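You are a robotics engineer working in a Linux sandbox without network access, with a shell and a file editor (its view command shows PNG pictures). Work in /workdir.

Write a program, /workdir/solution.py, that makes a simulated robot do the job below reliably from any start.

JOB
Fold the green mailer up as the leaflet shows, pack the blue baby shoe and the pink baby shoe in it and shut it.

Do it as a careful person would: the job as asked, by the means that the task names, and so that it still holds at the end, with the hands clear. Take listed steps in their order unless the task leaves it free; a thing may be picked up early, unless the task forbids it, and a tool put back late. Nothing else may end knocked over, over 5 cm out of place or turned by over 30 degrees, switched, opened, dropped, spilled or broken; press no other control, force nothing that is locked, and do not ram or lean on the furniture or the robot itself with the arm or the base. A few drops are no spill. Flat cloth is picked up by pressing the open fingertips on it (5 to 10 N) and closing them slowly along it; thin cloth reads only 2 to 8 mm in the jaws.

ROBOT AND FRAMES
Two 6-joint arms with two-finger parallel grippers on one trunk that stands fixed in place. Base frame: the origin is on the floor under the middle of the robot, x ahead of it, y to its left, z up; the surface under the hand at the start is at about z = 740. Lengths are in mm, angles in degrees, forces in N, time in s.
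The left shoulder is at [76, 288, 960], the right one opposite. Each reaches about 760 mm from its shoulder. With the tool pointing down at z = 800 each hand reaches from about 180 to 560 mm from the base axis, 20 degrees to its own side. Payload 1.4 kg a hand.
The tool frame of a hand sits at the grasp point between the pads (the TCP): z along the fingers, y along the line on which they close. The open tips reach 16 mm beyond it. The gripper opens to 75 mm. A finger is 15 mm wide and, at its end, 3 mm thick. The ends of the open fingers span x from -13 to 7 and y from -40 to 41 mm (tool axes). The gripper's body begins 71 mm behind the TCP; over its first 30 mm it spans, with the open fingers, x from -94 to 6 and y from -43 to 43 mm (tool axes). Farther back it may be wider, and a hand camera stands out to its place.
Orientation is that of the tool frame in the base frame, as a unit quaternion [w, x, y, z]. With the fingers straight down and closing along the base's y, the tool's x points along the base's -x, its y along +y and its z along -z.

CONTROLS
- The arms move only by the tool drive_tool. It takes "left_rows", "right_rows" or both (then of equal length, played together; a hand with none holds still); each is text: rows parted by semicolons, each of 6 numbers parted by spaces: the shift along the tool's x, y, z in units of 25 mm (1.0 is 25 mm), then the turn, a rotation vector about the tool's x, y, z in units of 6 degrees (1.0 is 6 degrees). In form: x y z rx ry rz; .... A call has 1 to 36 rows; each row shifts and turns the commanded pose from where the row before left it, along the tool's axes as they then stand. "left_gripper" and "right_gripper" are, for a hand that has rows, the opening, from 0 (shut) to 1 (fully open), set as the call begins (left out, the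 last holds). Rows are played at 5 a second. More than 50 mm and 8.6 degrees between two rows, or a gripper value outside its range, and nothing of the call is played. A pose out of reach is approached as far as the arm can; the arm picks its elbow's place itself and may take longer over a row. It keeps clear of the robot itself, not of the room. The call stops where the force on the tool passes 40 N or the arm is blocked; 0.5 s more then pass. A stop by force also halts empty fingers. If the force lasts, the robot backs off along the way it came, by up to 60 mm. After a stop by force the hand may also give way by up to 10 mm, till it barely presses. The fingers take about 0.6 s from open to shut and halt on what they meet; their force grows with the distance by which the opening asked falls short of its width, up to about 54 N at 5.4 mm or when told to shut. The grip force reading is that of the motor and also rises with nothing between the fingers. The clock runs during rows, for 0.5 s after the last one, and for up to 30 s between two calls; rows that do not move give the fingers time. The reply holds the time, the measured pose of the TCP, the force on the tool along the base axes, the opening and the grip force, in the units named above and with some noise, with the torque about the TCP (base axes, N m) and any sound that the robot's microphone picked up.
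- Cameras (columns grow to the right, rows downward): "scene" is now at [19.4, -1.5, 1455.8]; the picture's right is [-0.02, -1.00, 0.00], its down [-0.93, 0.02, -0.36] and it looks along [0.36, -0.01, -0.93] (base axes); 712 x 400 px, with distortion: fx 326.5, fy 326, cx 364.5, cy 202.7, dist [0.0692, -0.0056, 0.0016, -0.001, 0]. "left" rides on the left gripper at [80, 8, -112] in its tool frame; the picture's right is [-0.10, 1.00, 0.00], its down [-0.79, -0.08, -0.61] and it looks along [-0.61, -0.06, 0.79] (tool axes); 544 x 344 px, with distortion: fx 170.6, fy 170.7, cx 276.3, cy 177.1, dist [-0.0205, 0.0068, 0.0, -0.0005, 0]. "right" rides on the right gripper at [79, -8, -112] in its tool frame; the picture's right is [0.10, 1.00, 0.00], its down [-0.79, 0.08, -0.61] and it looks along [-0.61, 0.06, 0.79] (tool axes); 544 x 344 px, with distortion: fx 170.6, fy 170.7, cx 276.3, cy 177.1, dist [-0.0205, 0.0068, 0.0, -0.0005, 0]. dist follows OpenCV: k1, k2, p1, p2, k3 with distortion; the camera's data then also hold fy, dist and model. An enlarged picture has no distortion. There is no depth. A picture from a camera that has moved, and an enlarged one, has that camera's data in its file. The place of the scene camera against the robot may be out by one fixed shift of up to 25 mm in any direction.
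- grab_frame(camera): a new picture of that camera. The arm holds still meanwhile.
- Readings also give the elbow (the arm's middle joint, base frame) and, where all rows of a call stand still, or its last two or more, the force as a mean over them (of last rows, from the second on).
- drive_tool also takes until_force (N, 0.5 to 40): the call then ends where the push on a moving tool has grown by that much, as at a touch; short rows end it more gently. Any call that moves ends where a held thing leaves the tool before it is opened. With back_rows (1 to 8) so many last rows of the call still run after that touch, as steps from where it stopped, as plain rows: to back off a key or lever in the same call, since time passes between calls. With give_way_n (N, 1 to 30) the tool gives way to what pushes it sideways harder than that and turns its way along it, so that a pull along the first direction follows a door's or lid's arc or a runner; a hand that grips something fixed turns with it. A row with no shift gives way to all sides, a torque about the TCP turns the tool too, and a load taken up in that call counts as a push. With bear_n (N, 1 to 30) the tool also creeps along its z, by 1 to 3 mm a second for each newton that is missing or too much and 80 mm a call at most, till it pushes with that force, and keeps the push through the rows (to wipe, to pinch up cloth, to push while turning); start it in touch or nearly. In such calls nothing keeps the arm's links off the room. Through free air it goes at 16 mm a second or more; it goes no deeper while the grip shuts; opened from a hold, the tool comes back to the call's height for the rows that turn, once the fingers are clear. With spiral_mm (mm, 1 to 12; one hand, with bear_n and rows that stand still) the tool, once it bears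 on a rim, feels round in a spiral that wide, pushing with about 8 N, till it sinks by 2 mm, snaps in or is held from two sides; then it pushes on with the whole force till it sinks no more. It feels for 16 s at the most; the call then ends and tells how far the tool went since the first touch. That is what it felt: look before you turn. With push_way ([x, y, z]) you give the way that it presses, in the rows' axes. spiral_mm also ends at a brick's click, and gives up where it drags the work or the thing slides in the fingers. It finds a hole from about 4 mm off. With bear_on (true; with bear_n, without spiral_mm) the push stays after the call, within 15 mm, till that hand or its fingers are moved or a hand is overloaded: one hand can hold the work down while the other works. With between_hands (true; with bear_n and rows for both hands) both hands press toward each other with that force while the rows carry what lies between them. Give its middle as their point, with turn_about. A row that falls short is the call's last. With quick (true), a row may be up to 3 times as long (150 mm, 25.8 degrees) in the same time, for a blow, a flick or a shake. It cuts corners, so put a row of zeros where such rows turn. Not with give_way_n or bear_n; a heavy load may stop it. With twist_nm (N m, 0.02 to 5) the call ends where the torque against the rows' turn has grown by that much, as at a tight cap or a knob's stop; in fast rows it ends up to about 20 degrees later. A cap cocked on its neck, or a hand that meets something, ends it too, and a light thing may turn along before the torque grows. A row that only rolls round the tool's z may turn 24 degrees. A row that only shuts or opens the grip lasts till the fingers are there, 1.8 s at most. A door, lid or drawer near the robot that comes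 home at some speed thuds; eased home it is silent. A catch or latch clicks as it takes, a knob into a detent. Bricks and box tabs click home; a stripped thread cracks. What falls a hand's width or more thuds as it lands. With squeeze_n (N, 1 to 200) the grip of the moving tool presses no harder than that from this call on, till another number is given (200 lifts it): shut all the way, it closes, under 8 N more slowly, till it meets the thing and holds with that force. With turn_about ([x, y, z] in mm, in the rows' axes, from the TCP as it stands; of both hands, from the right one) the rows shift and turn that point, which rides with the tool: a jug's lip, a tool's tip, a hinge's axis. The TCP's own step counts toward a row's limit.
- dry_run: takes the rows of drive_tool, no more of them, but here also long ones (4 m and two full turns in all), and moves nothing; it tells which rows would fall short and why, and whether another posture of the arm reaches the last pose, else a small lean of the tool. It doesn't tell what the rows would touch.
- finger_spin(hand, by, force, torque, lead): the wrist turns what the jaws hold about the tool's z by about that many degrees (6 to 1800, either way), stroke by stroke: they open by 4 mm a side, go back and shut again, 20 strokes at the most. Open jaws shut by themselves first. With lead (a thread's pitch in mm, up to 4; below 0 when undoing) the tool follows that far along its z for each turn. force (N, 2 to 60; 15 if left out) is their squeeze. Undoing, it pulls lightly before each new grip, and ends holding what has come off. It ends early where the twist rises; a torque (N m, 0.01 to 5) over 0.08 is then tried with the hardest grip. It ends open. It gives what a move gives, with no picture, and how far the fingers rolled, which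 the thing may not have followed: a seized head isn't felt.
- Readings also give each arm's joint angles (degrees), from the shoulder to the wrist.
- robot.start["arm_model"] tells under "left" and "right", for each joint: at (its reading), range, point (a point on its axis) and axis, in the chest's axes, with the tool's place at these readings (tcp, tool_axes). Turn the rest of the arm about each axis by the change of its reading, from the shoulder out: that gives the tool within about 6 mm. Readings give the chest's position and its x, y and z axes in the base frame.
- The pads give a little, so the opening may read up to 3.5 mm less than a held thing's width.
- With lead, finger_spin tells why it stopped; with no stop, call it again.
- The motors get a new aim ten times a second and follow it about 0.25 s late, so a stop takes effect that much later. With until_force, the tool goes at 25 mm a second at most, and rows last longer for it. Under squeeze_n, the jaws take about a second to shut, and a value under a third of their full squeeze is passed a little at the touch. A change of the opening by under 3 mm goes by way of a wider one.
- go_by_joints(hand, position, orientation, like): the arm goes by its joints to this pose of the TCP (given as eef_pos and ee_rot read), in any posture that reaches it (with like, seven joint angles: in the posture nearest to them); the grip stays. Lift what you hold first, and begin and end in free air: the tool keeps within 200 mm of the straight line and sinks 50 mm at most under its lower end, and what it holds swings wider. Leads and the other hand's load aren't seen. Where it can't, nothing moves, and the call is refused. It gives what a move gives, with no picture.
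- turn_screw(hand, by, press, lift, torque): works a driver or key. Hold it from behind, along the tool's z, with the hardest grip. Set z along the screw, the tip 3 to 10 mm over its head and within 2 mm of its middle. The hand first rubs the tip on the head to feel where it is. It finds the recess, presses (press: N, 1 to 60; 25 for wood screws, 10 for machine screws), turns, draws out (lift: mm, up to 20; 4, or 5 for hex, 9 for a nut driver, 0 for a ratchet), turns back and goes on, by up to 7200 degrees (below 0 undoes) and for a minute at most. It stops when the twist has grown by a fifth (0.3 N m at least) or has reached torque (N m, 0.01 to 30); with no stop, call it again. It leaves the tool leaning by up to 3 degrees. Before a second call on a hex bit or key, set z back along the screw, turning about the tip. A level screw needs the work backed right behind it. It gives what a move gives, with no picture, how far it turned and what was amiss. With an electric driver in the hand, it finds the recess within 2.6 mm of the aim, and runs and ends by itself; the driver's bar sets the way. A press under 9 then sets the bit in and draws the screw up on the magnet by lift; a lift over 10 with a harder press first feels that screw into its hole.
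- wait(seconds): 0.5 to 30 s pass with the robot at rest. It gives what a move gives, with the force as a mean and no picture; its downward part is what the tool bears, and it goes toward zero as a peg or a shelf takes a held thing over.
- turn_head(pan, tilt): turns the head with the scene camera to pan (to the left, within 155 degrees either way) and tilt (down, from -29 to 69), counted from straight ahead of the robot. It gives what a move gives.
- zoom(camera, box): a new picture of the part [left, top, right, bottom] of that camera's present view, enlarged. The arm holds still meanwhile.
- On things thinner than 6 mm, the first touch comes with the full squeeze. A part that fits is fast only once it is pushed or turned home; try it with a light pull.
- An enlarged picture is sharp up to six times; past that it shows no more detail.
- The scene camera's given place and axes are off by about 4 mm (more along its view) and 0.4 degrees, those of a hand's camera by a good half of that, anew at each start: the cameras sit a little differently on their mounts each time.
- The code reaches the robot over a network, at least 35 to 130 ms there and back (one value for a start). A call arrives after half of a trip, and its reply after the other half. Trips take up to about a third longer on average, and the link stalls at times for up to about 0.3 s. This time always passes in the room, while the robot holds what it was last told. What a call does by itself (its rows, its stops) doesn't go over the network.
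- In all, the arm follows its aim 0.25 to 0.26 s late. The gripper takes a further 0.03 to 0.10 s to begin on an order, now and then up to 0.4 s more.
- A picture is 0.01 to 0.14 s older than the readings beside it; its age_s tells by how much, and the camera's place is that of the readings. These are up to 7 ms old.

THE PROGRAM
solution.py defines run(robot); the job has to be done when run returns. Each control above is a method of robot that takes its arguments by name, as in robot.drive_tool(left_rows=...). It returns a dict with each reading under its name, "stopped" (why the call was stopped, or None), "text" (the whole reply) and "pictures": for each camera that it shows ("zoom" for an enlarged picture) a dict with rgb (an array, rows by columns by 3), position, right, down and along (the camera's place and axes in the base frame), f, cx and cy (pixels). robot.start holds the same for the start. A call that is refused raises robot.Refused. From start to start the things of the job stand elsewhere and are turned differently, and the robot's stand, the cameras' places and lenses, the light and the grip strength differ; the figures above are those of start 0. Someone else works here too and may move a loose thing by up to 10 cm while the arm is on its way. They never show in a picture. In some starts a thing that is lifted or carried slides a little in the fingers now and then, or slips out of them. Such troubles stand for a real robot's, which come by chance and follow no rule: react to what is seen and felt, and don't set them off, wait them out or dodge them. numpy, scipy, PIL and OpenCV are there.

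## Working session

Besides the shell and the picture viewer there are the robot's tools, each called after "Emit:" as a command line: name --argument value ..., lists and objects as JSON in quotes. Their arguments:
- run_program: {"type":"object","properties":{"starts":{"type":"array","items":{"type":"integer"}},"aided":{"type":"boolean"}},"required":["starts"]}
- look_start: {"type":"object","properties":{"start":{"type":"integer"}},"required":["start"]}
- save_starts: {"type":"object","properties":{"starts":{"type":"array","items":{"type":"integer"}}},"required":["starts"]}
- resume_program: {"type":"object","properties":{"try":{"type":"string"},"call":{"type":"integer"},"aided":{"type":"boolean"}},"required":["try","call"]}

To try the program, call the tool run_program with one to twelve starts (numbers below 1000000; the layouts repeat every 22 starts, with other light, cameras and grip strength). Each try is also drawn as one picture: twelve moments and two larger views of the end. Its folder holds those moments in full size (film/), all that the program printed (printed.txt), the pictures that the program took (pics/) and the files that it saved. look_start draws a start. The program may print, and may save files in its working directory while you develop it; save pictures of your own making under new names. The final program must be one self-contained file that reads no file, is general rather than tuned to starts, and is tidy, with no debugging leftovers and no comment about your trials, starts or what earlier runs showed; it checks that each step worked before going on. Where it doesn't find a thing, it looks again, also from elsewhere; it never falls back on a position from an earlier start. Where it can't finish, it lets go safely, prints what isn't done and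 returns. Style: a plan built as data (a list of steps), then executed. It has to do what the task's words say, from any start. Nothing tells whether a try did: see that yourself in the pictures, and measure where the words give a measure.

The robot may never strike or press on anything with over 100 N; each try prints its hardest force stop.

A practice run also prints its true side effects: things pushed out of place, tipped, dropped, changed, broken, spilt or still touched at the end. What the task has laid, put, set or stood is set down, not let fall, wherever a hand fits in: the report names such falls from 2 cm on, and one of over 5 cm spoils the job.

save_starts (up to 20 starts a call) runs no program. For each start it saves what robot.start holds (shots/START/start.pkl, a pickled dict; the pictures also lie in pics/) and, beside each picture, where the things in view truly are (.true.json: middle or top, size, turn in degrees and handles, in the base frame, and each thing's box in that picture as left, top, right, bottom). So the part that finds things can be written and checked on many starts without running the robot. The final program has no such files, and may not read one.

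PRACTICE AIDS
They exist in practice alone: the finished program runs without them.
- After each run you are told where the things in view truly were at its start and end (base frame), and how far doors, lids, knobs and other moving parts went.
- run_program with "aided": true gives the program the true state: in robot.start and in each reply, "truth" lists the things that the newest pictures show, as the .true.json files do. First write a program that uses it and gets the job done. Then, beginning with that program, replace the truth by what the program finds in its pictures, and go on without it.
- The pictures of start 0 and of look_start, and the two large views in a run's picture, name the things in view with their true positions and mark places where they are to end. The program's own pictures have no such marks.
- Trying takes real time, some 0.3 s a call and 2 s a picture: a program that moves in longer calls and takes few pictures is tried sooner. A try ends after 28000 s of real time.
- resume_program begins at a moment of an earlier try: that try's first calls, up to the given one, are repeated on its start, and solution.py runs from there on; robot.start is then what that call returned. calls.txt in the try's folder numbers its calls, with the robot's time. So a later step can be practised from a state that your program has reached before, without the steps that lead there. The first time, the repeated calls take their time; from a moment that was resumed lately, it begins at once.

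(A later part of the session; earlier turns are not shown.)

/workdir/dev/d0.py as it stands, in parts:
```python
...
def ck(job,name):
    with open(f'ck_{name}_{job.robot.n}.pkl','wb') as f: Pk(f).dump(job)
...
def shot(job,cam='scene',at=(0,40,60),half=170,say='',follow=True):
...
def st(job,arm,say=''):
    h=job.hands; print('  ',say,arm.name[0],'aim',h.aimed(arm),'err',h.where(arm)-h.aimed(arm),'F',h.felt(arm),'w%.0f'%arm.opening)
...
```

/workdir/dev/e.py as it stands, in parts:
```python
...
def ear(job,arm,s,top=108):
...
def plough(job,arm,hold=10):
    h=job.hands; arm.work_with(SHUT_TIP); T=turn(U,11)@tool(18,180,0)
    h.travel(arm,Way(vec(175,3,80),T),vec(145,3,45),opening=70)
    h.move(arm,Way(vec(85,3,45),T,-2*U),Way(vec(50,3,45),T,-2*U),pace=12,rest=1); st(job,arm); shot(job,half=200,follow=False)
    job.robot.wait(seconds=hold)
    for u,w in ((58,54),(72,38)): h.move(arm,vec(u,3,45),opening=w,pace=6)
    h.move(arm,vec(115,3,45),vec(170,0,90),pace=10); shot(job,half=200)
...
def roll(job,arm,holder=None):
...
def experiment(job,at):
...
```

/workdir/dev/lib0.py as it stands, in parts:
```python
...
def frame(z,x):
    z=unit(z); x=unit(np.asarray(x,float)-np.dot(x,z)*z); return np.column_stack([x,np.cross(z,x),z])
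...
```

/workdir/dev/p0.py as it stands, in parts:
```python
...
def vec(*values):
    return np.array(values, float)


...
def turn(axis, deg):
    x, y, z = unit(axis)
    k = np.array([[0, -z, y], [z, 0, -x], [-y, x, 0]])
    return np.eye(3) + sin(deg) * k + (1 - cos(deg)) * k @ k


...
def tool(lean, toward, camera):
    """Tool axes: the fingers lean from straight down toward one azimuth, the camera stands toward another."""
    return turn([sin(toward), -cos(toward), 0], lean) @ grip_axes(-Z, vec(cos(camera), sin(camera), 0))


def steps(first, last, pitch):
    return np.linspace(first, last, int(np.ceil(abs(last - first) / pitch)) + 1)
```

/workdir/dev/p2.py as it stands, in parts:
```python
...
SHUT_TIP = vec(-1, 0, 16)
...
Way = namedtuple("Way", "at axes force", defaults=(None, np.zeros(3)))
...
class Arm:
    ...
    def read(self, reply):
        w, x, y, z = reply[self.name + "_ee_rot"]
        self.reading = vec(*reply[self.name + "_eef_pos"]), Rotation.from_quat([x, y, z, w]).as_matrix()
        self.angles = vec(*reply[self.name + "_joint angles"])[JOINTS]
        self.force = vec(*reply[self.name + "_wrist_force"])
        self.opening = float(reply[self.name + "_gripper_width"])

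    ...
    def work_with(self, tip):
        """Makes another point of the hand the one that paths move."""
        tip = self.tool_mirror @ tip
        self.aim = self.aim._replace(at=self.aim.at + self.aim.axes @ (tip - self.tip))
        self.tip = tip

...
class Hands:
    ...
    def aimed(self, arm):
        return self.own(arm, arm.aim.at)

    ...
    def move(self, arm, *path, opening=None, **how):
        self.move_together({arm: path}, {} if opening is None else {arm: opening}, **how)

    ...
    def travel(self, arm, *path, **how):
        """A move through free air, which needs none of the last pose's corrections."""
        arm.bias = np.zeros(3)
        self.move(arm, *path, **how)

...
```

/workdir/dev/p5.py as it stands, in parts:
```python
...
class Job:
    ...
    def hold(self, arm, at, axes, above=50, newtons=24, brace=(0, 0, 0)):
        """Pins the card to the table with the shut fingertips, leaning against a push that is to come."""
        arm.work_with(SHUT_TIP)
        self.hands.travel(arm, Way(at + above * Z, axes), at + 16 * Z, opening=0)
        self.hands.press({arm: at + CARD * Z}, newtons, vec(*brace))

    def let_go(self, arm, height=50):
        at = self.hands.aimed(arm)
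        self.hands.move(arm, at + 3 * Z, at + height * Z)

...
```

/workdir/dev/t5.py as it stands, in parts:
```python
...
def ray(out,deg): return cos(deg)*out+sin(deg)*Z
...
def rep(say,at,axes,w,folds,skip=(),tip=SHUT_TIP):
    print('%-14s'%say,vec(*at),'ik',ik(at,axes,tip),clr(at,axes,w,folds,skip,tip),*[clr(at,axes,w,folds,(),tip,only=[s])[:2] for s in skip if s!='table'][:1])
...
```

```bash
cd /workdir/dev; cat p5.py d0.py e.py res.py
```

```text
# ---------------------------------------------------------------- the job

def ray(out, deg):
    return cos(deg) * out + sin(deg) * Z


class Job:
    def __init__(self, robot):
        self.robot = robot
        self.hands = Hands(robot)
        self.left, self.right = self.hands.both

    def park(self, *arms):
        aims = {}
        for arm in arms or self.hands.both:
            arm.work_with(SHUT_TIP)
            arm.bias = np.zeros(3)
            high = vec(*arm.aim.at[:2], max(arm.aim.at[2], 900))
            aims[arm] = [arm.aim, Way(high, arm.aim.axes), Way(vec(300, -400 * arm.side, 950), tool(0, 0, 180))]
        self.hands.follow(aims, pace=40)

    def hold(self, arm, at, axes, above=50, newtons=24, brace=(0, 0, 0)):
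        """Pins the card to the table with the shut fingertips, leaning against a push that is to come."""
        arm.work_with(SHUT_TIP)
        self.hands.travel(arm, Way(at + above * Z, axes), at + 16 * Z, opening=0)
        self.hands.press({arm: at + CARD * Z}, newtons, vec(*brace))

    def let_go(self, arm, height=50):
        at = self.hands.aimed(arm)
        self.hands.move(arm, at + 3 * Z, at + height * Z)

    def pry(self, arm, edge, out, length, axes, top=60, most=10):
        """Lifts a flat flap by friction on its edge, so far that its crease keeps it ajar."""
        hands = self.hands
        arm.work_with(SHUT_TIP + 31 * np.sign(axes[:, 1] @ out) * V)
        hands.travel(arm, Way(edge + 12 * out + 40 * Z, axes), opening=60)
        edge = edge + hands.touch(arm, edge + 10 * out) * Z
        hands.move(arm, *[Way(edge - 2 * out, None, -push * out - down * Z) for push, down in ((4, 3), (6, 4), (8, 5))],
                   pace=3, rest=2)
        st(self, arm, 'push')
        crease = edge - length * out
        hands.move(arm, *[Way(edge - 2 * out, None, -8 * out - down * Z) for down in (4, 3, 2, 1)],
                   *[Way(crease + (length - 2) * ray(out, a), None, -min(most, 8 + a / 5) * ray(out, a))
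                          for a in steps(0, top, 5)], pace=8)
        st(self, arm, 'pried')
        hands.move(arm, crease + (length + 3) * ray(out, top), crease + (length + 25) * ray(out, top))

    def slide(self, goal, arms):
        """Moves the blank, which the arms press on, to a pose nearby."""
        hands, start = self.hands, self.hands.frame
        change = vec(goal.x - start.x, goal.y - start.y, wrap(goal.yaw - start.yaw))
        aims = {arm: [arm.aim] for arm in arms}
        for arm in arms:
            own, bearing = start.axes.T @ (arm.aim.at - start.origin), arm.aim.force[2] * Z
            poses = [start.changed(t * change) for t in np.linspace(0, 1, 3 + int(abs(change[2]) / 10))]
            path = [pose.origin + pose.axes @ own for pose in poses]
            for at, before in zip(path, [2 * path[0] - path[1]] + path):
                aims[arm].append(Way(at, arm.aim.axes, bearing + 3.5 * unit(at - before)))
        hands.follow(aims, pace=12, rest=1)
        hands.frame = goal


# ---- dev hooks
import pickle, io, base64, zlib, traceback
np.set_printoptions(precision=1, suppress=True, linewidth=200)
class Tap:
    def __init__(s, robot, n=0): s.r=robot; s.n=n; s.start=robot.start; s.Refused=robot.Refused; s.last=robot.start; s.truth=robot.start.get('truth',[])
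    def __getattr__(s,name):
        f=getattr(s.r,name)
        def call(**k):
            r=f(**k); s.n+=1; s.last=r
            if r.get('truth') and r.get('pictures'): s.truth=r['truth']
            return r
        return call
class Pk(pickle.Pickler):
    def persistent_id(s,o):
        if isinstance(o,Tap): return 'robot'
        if isinstance(o,type) and globals().get(o.__name__) is o and not o.__module__.startswith(('numpy','scipy')): return o.__name__
def ck(job,name):
    with open(f'ck_{name}_{job.robot.n}.pkl','wb') as f: Pk(f).dump(job)
def unck(robot):
    tap=Tap(robot,RESUME[1])
    class Up(pickle.Unpickler):
        def persistent_load(s,k): return tap if k=='robot' else globals()[k]
    return Up(io.BytesIO(zlib.decompress(base64.b64decode(RESUME[2])))).load()
def short(n):
    n=n.replace('green mailer ','').replace(' wall','').replace('lid wing','wing')
    return n
def abbr(n): 
    w=n.split(); return ''.join(x[0].upper() for x in w[:-1])+w[-1][:3]
def truth_mailer(job):
    m=job.hands.frame.changed()
    for t in job.robot.truth:
        if t['name']=='green mailer': m.x,m.y,m.yaw=*t['centre'][:2],t['yaw']; m.tilt=t['tilt']
        elif 'now' in t:
            n=short(t['name']); n='tuck' if 'tuck' in n else n
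            if n in m.folds: m.folds[n]=t['now']
    return m
def shot(job,cam='scene',at=(0,40,60),half=170,say='',follow=True):
    h=job.hands
    if cam=='scene':
        if not hasattr(job,'dev_scene'):
            p=Picture(job.robot.grab_frame(camera='scene')['pictures']['scene']); p.rgb=p.logs=p.tint=p.green=None; job.dev_scene=p
        c=job.dev_scene.project(h.frame.origin+h.frame.axes@vec(*at)); r=half*0.42
        job.robot.zoom(camera='scene',box=[int(max(0,c[0]-r*1.5)),int(max(0,c[1]-r)),int(min(712,c[0]+r*1.5)),int(min(400,c[1]+r))])
    else: job.robot.zoom(camera=cam,box=[72,0,472,253])
    m=truth_mailer(job)
    seen=[('tuck' if 'tuck' in t['name'] else short(t['name']),t['now']) for t in job.robot.truth if 'now' in t]
    print(' [%d]'%job.robot.n,say,'%.0f,%.0f,%.0f'%(m.x,m.y,m.yaw),'tilt%s'%m.tilt if getattr(m,'tilt',0) else '',' '.join('%s=%.0f'%(abbr(n),a) for n,a in sorted(seen) if abs(a-job.__dict__.setdefault('dev_last',{}).get(n,0))>0.7 and not job.dev_last.update({n:a})),h.heard); h.heard=''
    if follow: h.frame=m
    else: h.frame.folds=m.folds
def st(job,arm,say=''):
    h=job.hands; print('  ',say,arm.name[0],'aim',h.aimed(arm),'err',h.where(arm)-h.aimed(arm),'F',h.felt(arm),'w%.0f'%arm.opening)
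def run(robot):
    job=unck(robot) if RESUME else Job(Tap(robot))
    try: experiment(job,RESUME[0] if RESUME else None)
    except Failed as e:
        print('FAILED',e,[f.name+':%d'%f.lineno for f in traceback.extract_tb(e.__traceback__)][2:-1])
        for a in job.hands.both: st(job,a)
        shot(job)
def lower_pad(T,w): return SHUT_TIP+(w/2+1)*V*(-np.sign(T[2,1]))
def hold2(job,arm,at,axes,above=40,newtons=26,opening=70):
    h=job.hands; arm.work_with(SHUT_TIP)
    h.travel(arm,Way(at+above*Z,axes),at+16*Z,opening=opening)
    h.press({arm:at+CARD*Z},newtons,vec(0,0,0))
def back1(job,top):
    h=job.hands; L,R=h.both
    job.hold(R,vec(50,-20,0),tool(38,160,-20),above=40,newtons=20); shot(job,half=300)
    T=tool(62,165,-105); L.work_with(lower_pad(T,75))
    h.travel(L,Way(vec(170,150,120),T),vec(155,210,25),opening=75)
    f=h.touch(L,vec(152,210,2))
    h.move(L,vec(152,210,f+1),vec(114,210,f+1),pace=8,rest=1)
    def arc(a): return Way(vec(114-6*min(a/20,1),63.7,0)+146*ray(V,a),turn(-T[:,2],a/2)@T)
    h.move(L,*[arc(x) for x in steps(2,top,6)],pace=15,rest=1); shot(job,half=250,follow=False)
    h.move(L,*[arc(x) for x in steps(top,45,6)],pace=15)
    h.move(L,arc(45).at-70*T[:,2],pace=15); job.let_go(R); shot(job,half=250)
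def back2(job,top,hold):
    h=job.hands; L,R=h.both; L.work_with(SHUT_TIP)
    def arc(a):
        f=lambda xs,ys: np.interp(a,xs,ys)
        return Way(vec(f((80,110),(100,55)),63.7,0)+f((110,145),(146,90))*ray(V,a)+7*ray(V,a-90),tool(f((85,130),(68,35)),f((60,90),(160,178)),f((60,90),(-110,-92))))
    now=h.frame.folds['back']-12
    h.travel(L,vec(200,0,150),arc(now)._replace(at=arc(now).at+70*U),opening=0)
    for a,b in ((now,125),(130,top)):
        h.move(L,*[arc(x) for x in steps(a,b,6)],pace=15,rest=1); shot(job,half=250,follow=False)
    job.robot.wait(seconds=hold)
    h.move(L,*[arc(x) for x in steps(top,80,6)],pace=15); h.move(L,arc(80).at+80*U); shot(job,half=250)
def front2(job,top,hold):
    h=job.hands; L,R=h.both; L.work_with(SHUT_TIP)
    def arc(a):
        k=max(0,1-a/60)
        return Way(vec(30,-63.7,1.3)+(58+12*k)*ray(-V,a)+4*ray(-V,a-90)-11*k*Z,tool(np.interp(a,(30,120),(16,3)),90,0),-2*k*ray(-V,a)+3*ray(-V,a+90))
    now=h.frame.folds['front']
    h.travel(L,vec(180,0,160),Way(vec(130,-150,120),arc(now).axes),arc(now).at+vec(0,-25,50),arc(now).at-20*V,opening=0)
    for a,b in ((now,125),(130,top)):
        h.move(L,*[arc(x) for x in steps(a,b,8)],pace=12,rest=1); shot(job,half=250,follow=False)
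    job.robot.wait(seconds=hold)
    h.move(L,*[arc(x) for x in steps(top,75,8)],pace=12); h.move(L,arc(75).at+50*Z,vec(160,-100,130)); shot(job,half=250)





def ear(job,arm,s,top=108):
    h=job.hands; arm.work_with(SHUT_TIP); T=tool(55,174,-96)
    def arc(p):
        d=cos(p)*U-s*sin(p)*V; n=sin(p)*U+s*cos(p)*V
        return Way(vec(84.2,s*65,16)+46*d+5*n,T,-1*n*min(1,max(0,p/15)))
    a=arc(-34)
    h.travel(arm,Way(vec(185,a.at[1],75),a.axes),a.at+vec(45,0,15),a,opening=0)
    h.move(arm,*[arc(x) for x in steps(-34,top,10)],pace=12,rest=8); shot(job,half=200,follow=False)
    h.move(arm,*[arc(x) for x in steps(top,45,12)],vec(185,s*40,70),pace=12); shot(job,half=200)
def plough(job,arm,hold=10):
    h=job.hands; arm.work_with(SHUT_TIP); T=turn(U,11)@tool(18,180,0)
    h.travel(arm,Way(vec(175,3,80),T),vec(145,3,45),opening=70)
    h.move(arm,Way(vec(85,3,45),T,-2*U),Way(vec(50,3,45),T,-2*U),pace=12,rest=1); st(job,arm); shot(job,half=200,follow=False)
    job.robot.wait(seconds=hold)
    for u,w in ((58,54),(72,38)): h.move(arm,vec(u,3,45),opening=w,pace=6)
    h.move(arm,vec(115,3,45),vec(170,0,90),pace=10); shot(job,half=200)
def right_walls(job,arm):
    h=job.hands; arm.work_with(SHUT_TIP); T=tool(55,180,-90)
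    h.travel(arm,Way(vec(185,100,75),T),vec(72,100,45),opening=0)
    h.move(arm,vec(72,65.5,45),pace=6,rest=1); shot(job,half=200,follow=False)
    h.move(arm,vec(72,85,45),vec(185,85,70),vec(175,-100,80),vec(72,-105,45),pace=20)
    h.move(arm,vec(72,-74,45),pace=6,rest=1); shot(job,half=200,follow=False)
    h.move(arm,vec(72,-100,45),vec(175,-100,80),pace=20); shot(job,half=200)
def roll(job,arm,holder=None):
    h=job.hands; arm.work_with(SHUT_TIP); T=lambda lean: turn(U,8)@tool(lean,180,-90); v=-35
    def arc(a):
        k=max(0,1-a/60)
        return Way(vec(87.6,v,1.3)+(134+12*k)*ray(U,a)+4*ray(U,a-90)-11*k*Z,T(25-a/9),-2*k*ray(U,a))
    def over(t,w):
        R=T(np.interp(t,(180,207),(16,0)))
        return Way(vec(85,v,74)+np.interp(t,(100,180,230),(53,58,55))*ray(U,t)+np.interp(t,(180,230),(4,2))*ray(U,t-90)+w/2*R[:,1]*np.sign(R[0,1]),R)
    h.travel(arm,Way(vec(260,v,90),T(25)),vec(255,v,25),opening=0)
    f=h.touch(arm,vec(252,v,0))
    h.move(arm,vec(252,v,f+2),vec(232,v,f+2),*[arc(a) for a in steps(8,85,7)],over(100,0),pace=12,rest=1); shot(job,half=200,follow=False)
    for t,w in ((120,36),(145,75)): h.move(arm,over(t,w),opening=w,pace=8)
    shot(job,half=200,follow=False); ck(job,'over'+arm.name)
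    h.move(arm,*[over(t,75) for t in steps(150,180,10)],pace=8,rest=1); shot(job,half=200,follow=False)
    if holder: p=h.aimed(holder); h.move(holder,p+3*Z,p+vec(25,0,110),p+vec(200,0,120))
    h.move(arm,*[over(t,75) for t in steps(180,205,10)],pace=8,rest=1); st(job,arm); shot(job,half=200,follow=False)
    for t,w in ((207,60),(218,49),(230,39),(241,29),(252,19),(263,10),(266,4)):
        h.move(arm,over(t,max(w,8)),opening=w,pace=4)
        if w in (49,29,10,4): st(job,arm); shot(job,half=200,follow=False)

def experiment(job,at):
    h=job.hands; L,R=h.both
    shot(job,half=200)
    ear(job,L,-1); ear(job,L,1); plough(job,L); ck(job,'earsL')
    job.let_go(R,60); h.move(R,vec(200,-20,100))
    job.hold(L,vec(148,0,0),tool(32,180,-90),newtons=26); shot(job,half=200)
    ear(job,R,-1); ear(job,R,1); plough(job,R); ck(job,'earsR'); right_walls(job,R)
    job.let_go(L,115); h.move(R,vec(230,-20,110)); job.hold(L,vec(14,-35,0),turn(U,5)@tool(15,180,-90),above=115,newtons=18); shot(job,half=200); ck(job,'in')
    roll(job,R,L); ck(job,'right')
    roll(job,L); ck(job,'left')
#!/usr/bin/env python3
# res.py [run-prefix|- checkpoint|-] files... : build solution.py (dev), optionally with an embedded checkpoint
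import sys,glob,zlib,base64,os,subprocess
run,name=sys.argv[1:3]; r='None'
if run!='-':
    fs=sorted(glob.glob(f'/workdir/runs/{run}*/ck_{name}_*.pkl')); assert len(fs)==1,fs
    f=fs[0]; n=int(f[:-4].split('_')[-1]); r=repr((name,n,base64.b64encode(zlib.compress(open(f,'rb').read())).decode()))
    print('try',f.split('/')[-2],'call',n)
open('/workdir/solution.py','w').write(''.join(open(f'/workdir/dev/{x}.py').read() for x in sys.argv[3:])+'\nRESUME='+r+'\n')
subprocess.run(['python3','-m','py_compile','/workdir/solution.py'])
```

```bash
cd /workdir; ls runs/045_start12 runs/045_start12/pics | head -80; cat runs/045_start12/printed.txt; cat dev/last.sh dev/mont.py
```

```text
runs/045_start12:
calls.txt
ck_earsL_186.pkl
ck_earsR_211.pkl
ck_in_226.pkl
ck_overright_235.pkl
film
film.png
pics
printed.txt
solution.py

runs/045_start12/pics:
209_zoom.json
209_zoom.png
210_zoom.json
210_zoom.png
213_zoom.json
213_zoom.png
215_zoom.json
215_zoom.png
219_zoom.json
219_zoom.png
221_zoom.json
221_zoom.png
224_zoom.json
224_zoom.png
230_zoom.json
230_zoom.png
237_zoom.json
237_zoom.png
241_zoom.json
241_zoom.png
243_zoom.json
243_zoom.png
246_zoom.json
246_zoom.png
249_zoom.json
249_zoom.png
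252_zoom.json
252_zoom.png
258_zoom.json
258_zoom.png
261_zoom.json
261_zoom.png
264_zoom.json
264_zoom.png
266_zoom.json
266_zoom.png
274_zoom.json
274_zoom.png
280_zoom.json
280_zoom.png
283_zoom.json
283_zoom.png
285_zoom.json
285_zoom.png
289_zoom.json
289_zoom.png
292_zoom.json
292_zoom.png
294_zoom.json
294_zoom.png
 [168]  405,5,-90  bac=86 fro=89 LFear=-14 Linn=15 RBear=-8 RFear=-14 Rinn=14 Rtop=1 Rwin=-11 
 [171]  405,5,-90  fro=92 LBear=-8 LFear=113 
 [173]  405,5,-90  LFear=61 Lwin=11 
 [176]  405,5,-90  bac=87 LBear=103 
 [178]  405,5,-90  LBear=56 
    l aim [50.  3. 45.] err [-1.6 -0.4  2.7] F [ 2.  -2.7  1.1] w70
 [181]  405,5,-90  bac=75 fro=86 LBear=137 LFear=150 
 [186]  405,5,-90  LBear=81 LFear=88 
 [193]  405,5,-90  fro=81 Ltop=1 
 [196]  406,6,-90  bac=68 fro=91 RFear=106 
 [198]  406,6,-90  fro=90 RFear=57 
 [201]  406,7,-90  RBear=94 
 [203]  406,7,-90  RBear=50 
    r aim [50.  3. 45.] err [-5.5  2.2  1.3] F [ 3.1 -2.1  1.1] w70
 [206]  406,7,-90  bac=61 fro=88 lid=2 RBear=46 RFear=151 
 [211]  406,6,-90  fro=83 RFear=73 
 [214]  404,6,-90  bac=77 lid=-4 RBear=48 Rwin=-26 
 [217]  406,6,-89  fro=92 RFear=79 
 [219]  406,6,-89  bac=64 fro=90 
 [226]  406,6,-89   
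 [232]  406,6,-89  bac=57 fro=84 RBear=81 RFear=87 Rinn=31 Rout=76 Rtop=10 
 [235]  406,6,-89  RBear=89 RFear=90 Rinn=44 Rout=89 Rtop=14 Rwin=-12 
 [237]  406,6,-89  RBear=90 Rinn=83 Rout=90 Rtop=6 
    r aim [ 70.  -34.9  52.1] err [-13.9  -2.1  12.9] F [ 5.4  0.1 27.8] w75
 [240]  409,17,-90  bac=59 RFear=93 Rinn=93 Rtop=5 
    r aim [ 64.1 -35.   41.6] err [-11.2  -4.5  14.4] F [ 1.5 -0.9 29.2] w52
 [243]  409,17,-90  bac=60 RBear=90 RFear=90 Rinn=102 
FAILED a move was cut short (stopped in row 3 (right hand): the force on the tool passed its limit at 44 N (the readings are from after the stop); the commanded pose is now the measured one) ['roll:755', 'move:322', 'move_together:330', 'follow:354']
    l aim [214.  -35.  122.9] err [ 2.1  0.4 -3.3] F [ 0.2  0.9 -0.8] w0
    r aim [ 53.6 -36.1  61.2] err [0. 0. 0.] F [ 2.   0.9 12.3] w60
 [245]  409,18,-90  bac=61 Rinn=103 Rtop=6 
#!/bin/bash
# last.sh cols width [first-call-number]  : montage of the newest run's pictures
cd /workdir; d=$(ls -d runs/* | tail -1); fs=""
for f in $d/pics/*.png; do n=$(basename $f | cut -d_ -f1); if [ $((10#$n)) -ge ${3:-3} ]; then fs="$fs $f"; fi; done
dev/mont.py $1 $2 $fs; tail -1 $d/calls.txt; date
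#!/usr/bin/env python3
import sys,glob
from PIL import Image,ImageDraw
# mont.py cols width files...
c=int(sys.argv[1]); w=int(sys.argv[2]); fs=[f for a in sys.argv[3:] for f in sorted(glob.glob(a))]
ims=[Image.open(f).convert('RGB') for f in fs]
ims=[i.resize((w,int(i.height*w/i.width)),Image.LANCZOS) for i in ims]
h=max(i.height for i in ims)
W=Image.new('RGB',(w*c,h*((len(ims)+c-1)//c)))
for k,(i,f) in enumerate(zip(ims,fs)):
    ImageDraw.Draw(i).text((3,3),f.split('/')[-1],fill=(255,255,0)); W.paste(i,(w*(k%c),h*(k//c)))
W.save('/workdir/pics/m.png'); print(W.size,len(fs))
```

```bash
cd /workdir/dev; cat p3.py; cat t5.py; cat geo.py
```

```text
# ---------------------------------------------------------------- pictures

CARD_TINT = vec(0.63, -0.06)  # log(green / red) and log(green / blue) of the card, less those of the table


class Picture:
    """A picture with its camera's place (base frame)."""

    def __init__(self, shot, wood=None):
        self.rgb = shot["rgb"].astype(np.float32)
        self.eye = vec(*shot["position"])
        self.axes = Rotation.from_matrix(np.array([shot["right"], shot["down"], shot["along"]], float).T).as_matrix()
        self.focal = vec(shot["f"], shot.get("fy") or shot["f"])
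        self.centre = vec(shot["cx"], shot["cy"])
        self.dist = np.zeros(5) if shot.get("dist") is None else vec(*shot["dist"])
        self.size = vec(*self.rgb.shape[1::-1])
        self.logs = np.log(cv2.GaussianBlur(self.rgb, (0, 0), 0.8) + 4)
        tint = self.logs[..., [1]] - self.logs[..., [0, 2]]
        woody = (tint[..., 0] < -0.08) & (tint[..., 1] > 0.15) & (tint[..., 1] < 0.6)
        self.wood = np.median(tint[woody], 0) if woody.mean() > 0.05 else vec(-0.2, 0.32) if wood is None else wood
        self.tint = (tint - self.wood).astype(np.float32)
        self.green = cv2.GaussianBlur(self.rgb[..., 1] - float(np.exp(self.wood[0])) * self.rgb[..., 0], (0, 0), 0.6)

    def project(self, points):
        local = (points - self.eye) @ self.axes
        depth = np.maximum(local[..., 2], 1e-3)
        x, y = np.clip(local[..., 0] / depth, -2.5, 2.5), np.clip(local[..., 1] / depth, -2.5, 2.5)
        k1, k2, p1, p2, k3 = self.dist
        r2 = x * x + y * y
        k = 1 + r2 * (k1 + r2 * (k2 + r2 * k3))
        bent = [x * k + 2 * p1 * x * y + p2 * (r2 + 2 * x * x), y * k + p1 * (r2 + 2 * y * y) + 2 * p2 * x * y]
        return self.centre + self.focal * np.stack(bent, -1)

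    def shows(self, pixels, margin=2):
        return ((pixels > margin) & (pixels < self.size - 1 - margin)).all(-1)

    def sample(self, image, pixels):
        flat = pixels.reshape(-1, 2)
        padded = np.pad(flat, ((0, -len(flat) % 1024), (0, 0))).reshape(-1, 1024, 2).astype(np.float32)
        values = cv2.remap(image, padded, None, cv2.INTER_LINEAR, borderMode=cv2.BORDER_REPLICATE)
        return values.reshape(-1, *image.shape[2:])[:len(flat)].reshape(*pixels.shape[:-1], *image.shape[2:])

    def across(self, points, along, out):
        """Where rim points show, the direction across the rim in the picture, and the pixels that a mm makes there."""
        pixels = self.project(points)
        tangent = self.project(points + along) - pixels
        normal = tangent[:, ::-1] * [1, -1] / (np.linalg.norm(tangent, axis=1)[:, None] + 1e-9)
        normal *= np.where(((self.project(points + out) - pixels) * normal).sum(1) < 0, -1, 1)[:, None]
        return pixels, normal, self.focal[0] / np.maximum((points - self.eye) @ self.axes[:, 2], 1)

    def card_edges(self, points, along, out, reach):
        """Seeks, across each rim point and up to `reach` mm off, where card ends and table begins."""
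        pixels, normal, scale = self.across(points, along, out)
        span = max(3, int(reach * np.median(scale))) + 3
        offsets = np.arange(-span, span + 0.1, 0.5)
        probes = pixels[:, None] + normal[:, None] * offsets[:, None]
        green, tint = self.sample(self.green, probes), self.sample(self.tint, probes)
        edge = is_card(tint[:, :-12]) & is_table(tint[:, 12:]) & self.shows(probes[:, :-12]) & self.shows(probes[:, 12:])
        first = ((green[:, 4:-8] - green[:, 8:-4] + 1) * edge).argmax(1)
        rows = np.arange(len(points))
        slope = green[rows[:, None], first[:, None] + np.arange(13)]
        level = (slope[:, 0] + slope[:, -1]) / 2
        last = np.clip((slope < level[:, None]).argmax(1), 1, 12)
        high, low = slope[rows, last - 1], slope[rows, last]
        offset = offsets[first] + 0.5 * (last - 1 + np.clip((high - level) / np.maximum(high - low, 1e-6), 0, 1))
        found = edge[rows, first]
        return points[found], (pixels + normal * offset[:, None])[found], (normal / scale[:, None])[found]


def is_card(tint):
    return (np.abs(tint[..., 0] - CARD_TINT[0]) < 0.2) & (np.abs(tint[..., 1] - CARD_TINT[1]) < 0.13)


def is_table(tint):
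    return (np.abs(tint[..., 0]) < 0.11) & (np.abs(tint[..., 1]) < 0.14)


def fit_outline(picture, mailer, freedom, reaches):
    """The small turn and shift (about the mailer's middle) that lay its outline on the one in the picture.

    freedom lists which of the shifts along x, y, z and turns about them may change. Returns the turn, the shift
    and the number of rim points that agree.
    """
    def motion(values):
        full = np.zeros(6)
        full[list(freedom)] = values
        rot = rotmat(full[3:] / 200)
        return rot, mailer.origin + full[:3] - rot @ mailer.origin

    def misses(values):
        rot, shift = motion(values)
        return np.r_[((picture.project(own @ rot.T + shift) - pixels) * normals).sum(1), 0.02 * values]

    points, along, out = mailer.silhouette(picture.eye)
    values = np.zeros(len(freedom))
    for reach in reaches:
        rot, shift = motion(values)
        found, pixels, normals = picture.card_edges(points @ rot.T + shift, along @ rot.T, out @ rot.T, reach)
        own = (found - shift) @ rot
        values = least_squares(misses, values, loss="cauchy", f_scale=reach / 6).x
    return *motion(values), int((np.abs(misses(values)[:len(own)]) < 1.5).sum())


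class TopView:
    """The table as the scene camera shows it, laid out on a grid of the base frame."""
    CELL = 4.0
    XS, YS = np.arange(40, 960, CELL), np.arange(-800, 800, CELL)

    def __init__(self, picture):
        x, y = np.meshgrid(self.XS, self.YS, indexing="ij")
        self.points = np.stack([x, y, np.full_like(x, TABLE_Z)], -1)
        pixels = picture.project(self.points)
        self.seen = picture.shows(pixels)
        self.tint = picture.sample(picture.tint, pixels)
        self.light = picture.sample(picture.logs[..., 1], pixels)
        self.card, self.table = is_card(self.tint) & self.seen, is_table(self.tint) & self.seen

    @classmethod
    def stamp(cls, yaw, half=90):
        """The flat blank, turned, as a mask around the middle cell."""
        mask = np.zeros((2 * half + 1,) * 2, np.uint8)
        for panel in PANELS.values():
            corners = (panel.outline @ turn(Z, yaw).T)[:, 1::-1] / cls.CELL + half
            cv2.fillPoly(mask, [np.round(corners * 16).astype(np.int32)], 1, shift=4)
        return mask

    @staticmethod
    def overlap(field, stamp):
        return cv2.filter2D(field.astype(np.float32), -1, stamp.astype(np.float32), borderType=cv2.BORDER_CONSTANT)

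    def find_blank(self):
        """The pose of the flat blank that covers most card and least table, and the share of it that shows as card."""
        field, best = self.card * 1.0 - self.table, (-np.inf,)
        for yaw in range(-180, 180, 4):
            stamp = self.stamp(yaw)
            scores = self.overlap(field, stamp) / stamp.sum()
            i, j = np.unravel_index(scores.argmax(), scores.shape)
            best = max(best, (scores[i, j], self.XS[i], self.YS[j], yaw))
        return Mailer(*best[1:]), best[0]

# offline clearance: clr(at,axes,w,folds,skip,tip) -> (mm, hand part, panel); own frame of the right hand
exec(open('/workdir/dev/t1.py').read().split('print(ch.limits.T);')[0]); q0=vec(*S['right_joint angles'])[JOINTS]
exec('def m('+open('/workdir/dev/t1.py').read().split('def m(')[1].split('if __name__')[0])
exec(open('/workdir/dev/p1.py').read()); A=vec; rot=turn; exec(open('/workdir/dev/geo.py').read())
def ray(out,deg): return cos(deg)*out+sin(deg)*Z
G=np.array([(x,y,CARD/2) for x in np.arange(-240,240,4.) for y in np.arange(-140,330,4.)])
PTS={n:np.vstack([G[inside_outline(p.outline,G)],rim_of(p.outline,2)[0]]) for n,p in PANELS.items()}
HC={}
def hulls(w):
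    if w not in HC: HC[w]={n:(ConvexHull(p).equations,p) for n,p in hand_parts(w,'right').items()}
    return HC[w]
def clr(at,axes,w,folds,skip=(),tip=SHUT_TIP,only=None):
    M=Mailer(0,0,0); M.folds.update(folds); o=vec(*at)-axes@tip; best=(999,'','')
    for n,(R,s) in M.placements().items():
        if n in skip or (only and n not in only): continue
        P=(PTS[n]@R.T+s-TABLE_Z*Z-o)@axes
        for k,(E,_) in hulls(w).items(): best=min(best,(round(float((P@E[:,:3].T+E[:,3]).max(1).min())-1.3,1),k,n))
    if not only and 'table' not in skip:
        for k,(_,p) in hulls(w).items():
            if k[-1]!='0': best=min(best,(round(float((p@axes.T+o)[:,2].min()),1),k,'table'))
    return best
def ik(at,axes,tip=SHUT_TIP): return int(min(m(at,axes,402+dx,dy,tip)[0] for dx,dy in ((-8,-15),(8,15),(8,-15))))
def rep(say,at,axes,w,folds,skip=(),tip=SHUT_TIP):
    print('%-14s'%say,vec(*at),'ik',ik(at,axes,tip),clr(at,axes,w,folds,skip,tip),*[clr(at,axes,w,folds,(),tip,only=[s])[:2] for s in skip if s!='table'][:1])
def contact(at,axes,w,folds,n,tip=SHUT_TIP):
    M=Mailer(0,0,0); M.folds.update(folds); o=vec(*at)-axes@tip; R,s=M.placements()[n]; W=PTS[n]@R.T+s-TABLE_Z*Z; P=(W-o)@axes
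    d=np.min([(P@E[:,:3].T+E[:,3]).max(1) for E,_ in hulls(w).values()],0); k=d.argmin(); return W[k]
from scipy.spatial import ConvexHull
def boxp(x0,x1,y0,y1,z0,z1): return np.array([[x,y,z] for x in (x0,x1) for y in (y0,y1) for z in (z0,z1)],float)
def cyl(c,r,z0,z1,n=10): return np.array([[c[0]+r*np.cos(a),c[1]+r*np.sin(a),z] for a in np.arange(n)*2*np.pi/n for z in (z0,z1)])
def hand_parts(w,h):
    P={}
    for s,n in ((1,'f+'),(-1,'f-')):
        prof=[(16,-7,5,2.5),(-8,-28,6,8),(-56,-70,6,27),(-68,-78,6,27)]
        for k,(a,b) in enumerate(zip(prof,prof[1:])):
            P[n+str(k)]=np.array([[x,s*(w/2+y),z] for z,x0,x1,t in (a,b) for x in (x0,x1) for y in (0,t)],float)
    P['body']=boxp(-94,6,-max(43,w/2+27),max(43,w/2+27),-80,-68)
    P['body2']=boxp(-88,0,-43,43,-101,-80)
    P['motor']=cyl((-44,0),30,-185,-101)
    y=8 if h=='left' else -8
    Rc=rot([0,1,0],-37.7)
    P['cam']=boxp(-14,14,-14,14,-26,2)@Rc.T+A(80,y,-112)
    P['stalk']=np.r_[boxp(-16,-15,-4,4,-137,-127),boxp(80,81,y-4,y+4,-127,-117)]
    return P
def edges(pts):
    H=ConvexHull(pts,qhull_options='QJ'); E=set()
    for i,(s,nb) in enumerate(zip(H.simplices,H.neighbors)):
        for k in range(3):
            if H.equations[i,:3]@H.equations[nb[k],:3]<0.999: E.add(tuple(sorted(np.delete(s,k))))
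    return E
```

```bash
cd /workdir; P=runs/045_start12/pics; dev/mont.py 3 620 $P/224_zoom.png $P/230_zoom.png $P/237_zoom.png $P/241_zoom.png $P/252_zoom.png $P/261_zoom.png $P/266_zoom.png $P/274_zoom.png $P/289_zoom.png
```

```text
(1860, 1038) 9
```

View /workdir/pics/m.png

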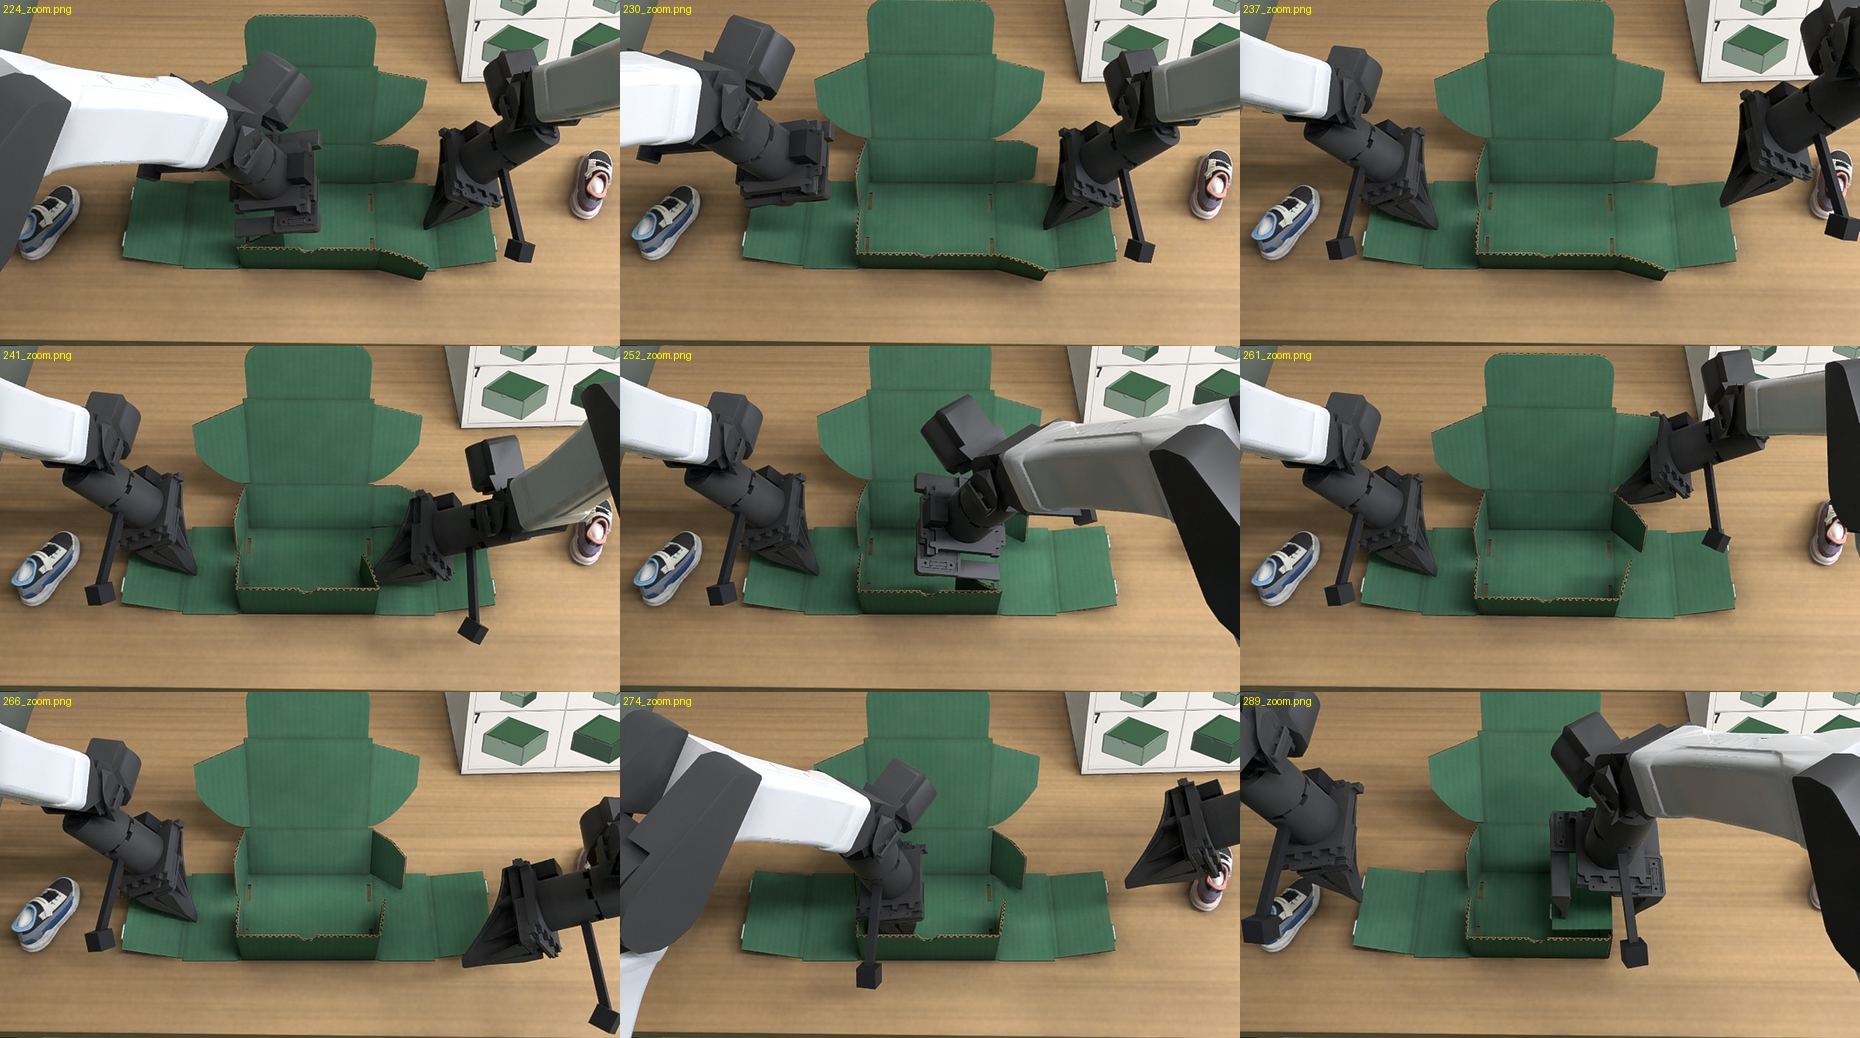

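```bash
cd /workdir/dev; cat > /tmp/a.py <<'E'
exec(open('t5.py').read())
F=lambda b,f=90,e=85: {'back':b,'front':f,'right back ear':e,'right front ear':e,'left back ear':55,'left front ear':55,'right inner':14,'left inner':14}
print('old righting'); 
for b in (61,70,77,90): rep('b%d'%b,(72,63.7+45/np.tan(np.radians(b))+4,45),tool(55,180,-90),0,F(b),skip=('back',))
print('new')
for u,r,T in ((100,146,tool(68,160,-110)),(95,130,tool(68,160,-110)),(70,130,tool(70,165,-105)),(70,100,tool(75,165,-105))):
  for b in (50,60,75,93):
    at=vec(u,63.7,1.3)+r*ray(V,b)+7*ray(V,b-90)
    rep('b%d'%b,at,T,0,F(b),skip=('right wing','lid'))
E
python3 /tmp/a.py
```

```text
old righting
b61            [72. 93. 45.] ik 33 (-12.0, 'f+1', 'right wing') (-4.2, 'f+0')
b70            [72. 84. 45.] ik 33 (-10.6, 'f+1', 'right wing') (-4.1, 'f+0')
b77            [72. 78. 45.] ik 33 (-10.9, 'body2', 'right wing') (-4.2, 'f+0')
b90            [72. 68. 45.] ik 33 (-4.3, 'body', 'right wing') (-4.0, 'f+0')
new
b50            [100. 163. 109.] ik 28 (47.7, 'f+1', 'back') (-7.7, 'f-1')
b60            [100. 143. 124.] ik 28 (47.3, 'f+0', 'back') (-8.1, 'f+1')
b75            [100. 108. 141.] ik 28 (52.1, 'f+0', 'back') (-7.8, 'f-1')
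b93            [100.  63. 147.] ik 28 (50.2, 'f+0', 'tuck') (-8.1, 'f+1')
b50            [ 95. 153.  96.] ik 28 (36.3, 'f+1', 'back') (-9.0, 'f+1')
b60            [ 95. 135. 110.] ik 28 (36.5, 'f+0', 'back') (-8.9, 'f+1')
b75            [ 95. 104. 125.] ik 28 (40.3, 'f+0', 'back') (-9.8, 'f+1')
b93            [ 95.  64. 131.] ik 28 (43.4, 'f+0', 'back') (-9.9, 'f+1')
b50            [ 70. 153.  96.] ik 25 (36.1, 'f-0', 'right back ear') (-11.2, 'f+1')
b60            [ 70. 135. 110.] ik 25 (35.9, 'f+0', 'back') (-10.9, 'f+1')
b75            [ 70. 104. 125.] ik 25 (41.1, 'f+0', 'back') (-11.1, 'f+1')
b93            [ 70.  64. 131.] ik 26 (41.3, 'f+2', 'tuck') (-11.5, 'f-1')
b50            [ 70. 133.  73.] ik 22 (13.4, 'f-0', 'back') (-11.9, 'f+1')
b60            [ 70. 120.  84.] ik 22 (15.8, 'f-0', 'right back ear') (-10.9, 'f+1')
b75            [70. 96. 96.] ik 22 (19.3, 'f+0', 'back') (-11.2, 'f+1')
b93            [ 70.  65. 102.] ik 22 (21.9, 'f+0', 'back') (-10.8, 'f+1')
```

```bash
cd /workdir/dev; python3 - <<'E'
s=open('e.py').read()
a=s.index('def right_walls'); b=s.index('def roll(')
s=s[:a]+'''def right_back(job,arm):
    h=job.hands; arm.work_with(SHUT_TIP); T=tool(68,160,-110)
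    def arc(a): return Way(vec(98,63.7,1.3)+146*ray(V,a)+14*ray(V,a-90),T)
    now=min(h.frame.folds['back']-10,70)
    h.travel(arm,vec(200,0,150),arc(now)._replace(at=arc(now).at+75*U),opening=0)
    h.move(arm,*[arc(x) for x in steps(now,95,6)],pace=15,rest=2); shot(job,half=250,follow=False)
    h.move(arm,arc(80),arc(80).at+80*U,vec(200,0,150),pace=20); shot(job,half=250)
def right_front(job,arm):
    h=job.hands; arm.work_with(SHUT_TIP); T=tool(10,90,0)
    def arc(a): return Way(vec(30,-63.7,1.3)+58*ray(-V,a)+6*ray(-V,a-90),T)
    now=min(h.frame.folds['front']-10,70)
    h.travel(arm,vec(180,0,160),Way(vec(130,-130,130),T),arc(now).at+vec(0,-15,50),arc(now).at-15*V,opening=0)
    h.move(arm,*[arc(x) for x in steps(now,95,6)],pace=8,rest=2); shot(job,half=200,follow=False)
    h.move(arm,arc(70),arc(70).at+60*Z,vec(180,-60,130),pace=20); shot(job,half=200)
'''+s[b:]
a=s.index('def experiment')
s=s[:a]+'''def experiment(job,at):
    h=job.hands; L,R=h.both
    shot(job,half=200)
    if at=='front2':
        ear(job,L,-1); ear(job,L,1)
        job.let_go(R,60); h.move(R,vec(200,-20,100))
        job.hold(L,vec(148,0,0),tool(32,180,-90),newtons=26); shot(job,half=200)
        ear(job,R,-1); ear(job,R,1); ck(job,'ears')
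        if h.frame.folds['back']<83: right_back(job,R)
        if h.frame.folds['front']<83: right_front(job,R)
        plough(job,R); ck(job,'ploughed')
        right_back(job,R); right_front(job,R)
        job.let_go(L,115); h.move(R,vec(230,-20,110)); job.hold(L,vec(14,-35,0),turn(U,5)@tool(15,180,-90),above=115,newtons=18); shot(job,half=200); ck(job,'in')
    roll(job,R,L); ck(job,'right')
    h.move(R,h.aimed(R),opening=0,rest=4); st(job,R); shot(job,half=200)
    h.move(R,h.aimed(R),opening=25,rest=4); shot(job,half=200)
    h.move(R,h.aimed(R)+80*Z,vec(200,0,140)); shot(job,half=150)
'''
open('e.py','w').write(s)
E
./res.py 040 front2 p0 p1 p2 p3 p5 d0 e
```

```text
try 040_start12 call 167
```

Emit:
resume_program --try "040_start12" --call 167 --aided true

```text
start 12: the program ran to its end; ended at 469 s after 74 calls; force stops 0; side effects: shoe mailer right side is still touched; shoe mailer right inner is still touched; picture: runs/046_start12/film.png
truly, at the start (base frame, mm): green mailer middle [386.0, -37.0, 741.0], turned -80.0 degrees; blue baby shoe middle [400.0, 349.0, 768.0], turned -22.0 degrees; green mailer inside top [390.0, -37.0, 743.0], turned -80.0 degrees; pink baby shoe middle [468.0, -381.0, 768.0], turned -26.0 degrees; green mailer right front ear middle [309.0, -167.0, 741.0], turned to -0.0 degrees (shut 90.0, open 0.0); green mailer left wall top middle [356.0, 125.0, 741.0], turned to 0.0 degrees (shut 90.0, open 0.0); green mailer left inner wall middle [349.0, 163.0, 741.0], turned to 0.0 degrees (shut 90.0, open 0.0); green mailer left outer wall middle [363.0, 86.0, 741.0], turned to -0.0 degrees (shut 90.0, open 0.0); green mailer left front ear middle [268.0, 57.0, 741.0], turned to -0.0 degrees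 (shut 90.0, open 0.0); green mailer front wall middle [288.0, -55.0, 741.0], turned to 0.0 degrees (shut 90.0, open 0.0); green mailer right outer wall middle [409.0, -160.0, 741.0], turned to 0.0 degrees (shut 90.0, open 0.0); green mailer right wall top middle [416.0, -199.0, 741.0], turned to 0.0 degrees (shut 90.0, open 0.0); green mailer right inner wall middle [423.0, -238.0, 741.0], turned to 0.0 degrees (shut 90.0, open 0.0); green mailer left back ear middle [463.0, 93.0, 741.0], turned to 0.0 degrees (shut 90.0, open 0.0); green mailer right back ear middle [504.0, -131.0, 741.0], turned to 0.0 degrees (shut 90.0, open 0.0); green mailer back wall middle [485.0, -19.0, 741.0], turned to -0.0 degrees (shut 90.0, open 0.0)
truly, at the end (base frame, mm): green mailer middle [408.0, 4.0, 742.0], turned -91.0 degrees; blue baby shoe middle [400.0, 349.0, 768.0], turned -22.0 degrees; green mailer inside top [412.0, 4.0, 743.0], turned -91.0 degrees; pink baby shoe middle [468.0, -381.0, 768.0], turned -26.0 degrees; green mailer right front ear middle [370.0, -80.0, 777.0], turned to 90.0 degrees (shut 90.0, open 0.0); green mailer right inner wall middle [406.0, -65.0, 788.0], turned to 127.9 degrees (shut 90.0, open 0.0); green mailer right outer wall middle [406.0, -84.0, 778.0], turned to 90.3 degrees (shut 90.0, open 0.0); green mailer right wall top middle [406.0, -83.0, 818.0], turned to 25.5 degrees (shut 90.0, open 0.0); green mailer front wall middle [343.0, 5.0, 778.0], turned to 89.3 degrees (shut 90.0, open 0.0); green mailer right back ear middle [446.0, -82.0, 781.0], turned to 89.9 degrees (shut 90.0, open 0.0); green mailer left inner wall middle [412.0, 206.0, 751.0], turned to 15.0 degrees (shut 90.0, open 0.0); green mailer back wall middle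 [477.0, 2.0, 778.0], turned to 81.5 degrees (shut 90.0, open 0.0); green mailer left wall top middle [412.0, 168.0, 742.0], turned to 0.7 degrees (shut 90.0, open 0.0); green mailer left front ear middle [371.0, 103.0, 777.0], turned to 61.3 degrees (shut 90.0, open 0.0); green mailer right lid wing middle [486.0, -103.0, 876.0], turned to 0.5 degrees (shut 90.0, open 0.0); green mailer left lid wing middle [485.0, 106.0, 877.0], turned to 14.2 degrees (shut 90.0, open 0.0)
truly, parts that move: green mailer right front ear turns from 90 (shut) to 0 (open) degrees: -0 at the start, -14.3 to 150 on the way, 90 at the end; green mailer left wall top turns from 90 (shut) to 0 (open) degrees: 0 at the start, -0.1 to 1.1 on the way, 0.7 at the end; green mailer left inner wall turns from 90 (shut) to 0 (open) degrees: 0 at the start, 0 to 15 on the way, 15 at the end; green mailer left outer wall turns from 90 (shut) to 0 (open) degrees: -0 at the start, -0.1 to 0.6 on the way, 0.1 at the end; green mailer left front ear turns from 90 (shut) to 0 (open) degrees: -0 at the start, -14.3 to 114 on the way, 61.3 at the end; green mailer front wall turns from 90 (shut) to 0 (open) degrees: 0 at the start, 0 to 92.1 on the way, 89.3 at the end; green mailer right outer wall turns from 90 (shut) to 0 (open) degrees: 0 at the start, -0.2 to 90.3 on the way, 90.3 at the end; green mailer right wall top turns from 90 (shut) to 0 (open) degrees: 0 at the start, 0 to 25.5 on the way, 25.5 at the end
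 [168]  405,5,-90  bac=86 fro=89 LFear=-14 Linn=15 RBear=-8 RFear=-14 Rinn=14 Rtop=1 Rwin=-11 
 [171]  405,5,-90  fro=92 LBear=-8 LFear=114 
 [173]  405,5,-90  LFear=62 Lwin=11 
 [176]  405,5,-90  bac=86 fro=89 LBear=105 
 [178]  405,5,-90  LBear=56 
 [186]  405,5,-90  Ltop=1 
 [189]  405,5,-90  bac=83 RFear=105 
 [191]  405,5,-90  RFear=56 
 [194]  405,5,-90  bac=84 RBear=101 
 [196]  405,5,-90  RBear=54 
    r aim [50.  3. 45.] err [-0.7  2.2 -0.3] F [ 3.6 -1.8  1.5] w70
 [199]  405,5,-90  bac=75 fro=88 RBear=140 RFear=150 
 [204]  405,5,-90  RBear=83 RFear=89 
 [207]  405,5,-90 tilt1 lid=6 Rwin=7 
 [209]  405,5,-90  bac=87 fro=83 Rwin=1 
 [212]  405,5,-90  fro=91 lid=4 
 [214]  405,5,-90  fro=90 
 [221]  406,-6,-92  bac=83 
 [227]  406,-6,-92  bac=82 RBear=87 Rinn=28 Rout=80 Rtop=8 
 [230]  406,-6,-92  RBear=90 RFear=90 Rinn=42 Rout=90 Rtop=14 
 [232]  406,-6,-92  Rinn=78 Rtop=13 
    r aim [ 70.  -34.9  52.1] err [-8.6  1.   1.5] F [ 1.4 -1.7  0.9] w75
 [235]  408,0,-93  lid=3 RBear=89 Rinn=105 Rout=88 Rtop=11 
    r aim [ 64.1 -35.   41.6] err [-4.4  0.8  2. ] F [-0.3 -0.5  3.3] w49
 [238]  408,0,-92  Rinn=121 Rout=90 Rtop=9 
FAILED a move was cut short (stopped in row 2 (right hand): the held thing left the tool; the commanded pose is now the measured one) ['roll:762', 'move:322', 'move_together:330', 'follow:354']
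    l aim [223.7 -36.9 122.9] err [-1.6  0.2 -3. ] F [-0.1 -0.8  0.5] w0
    r aim [ 64.5 -33.6  30.6] err [0. 0. 0.] F [-1.2  0.1 -0.5] w32
 [241]  408,4,-91  Lwin=14 RBear=90 Rinn=128 Rout=90 Rtop=25
```

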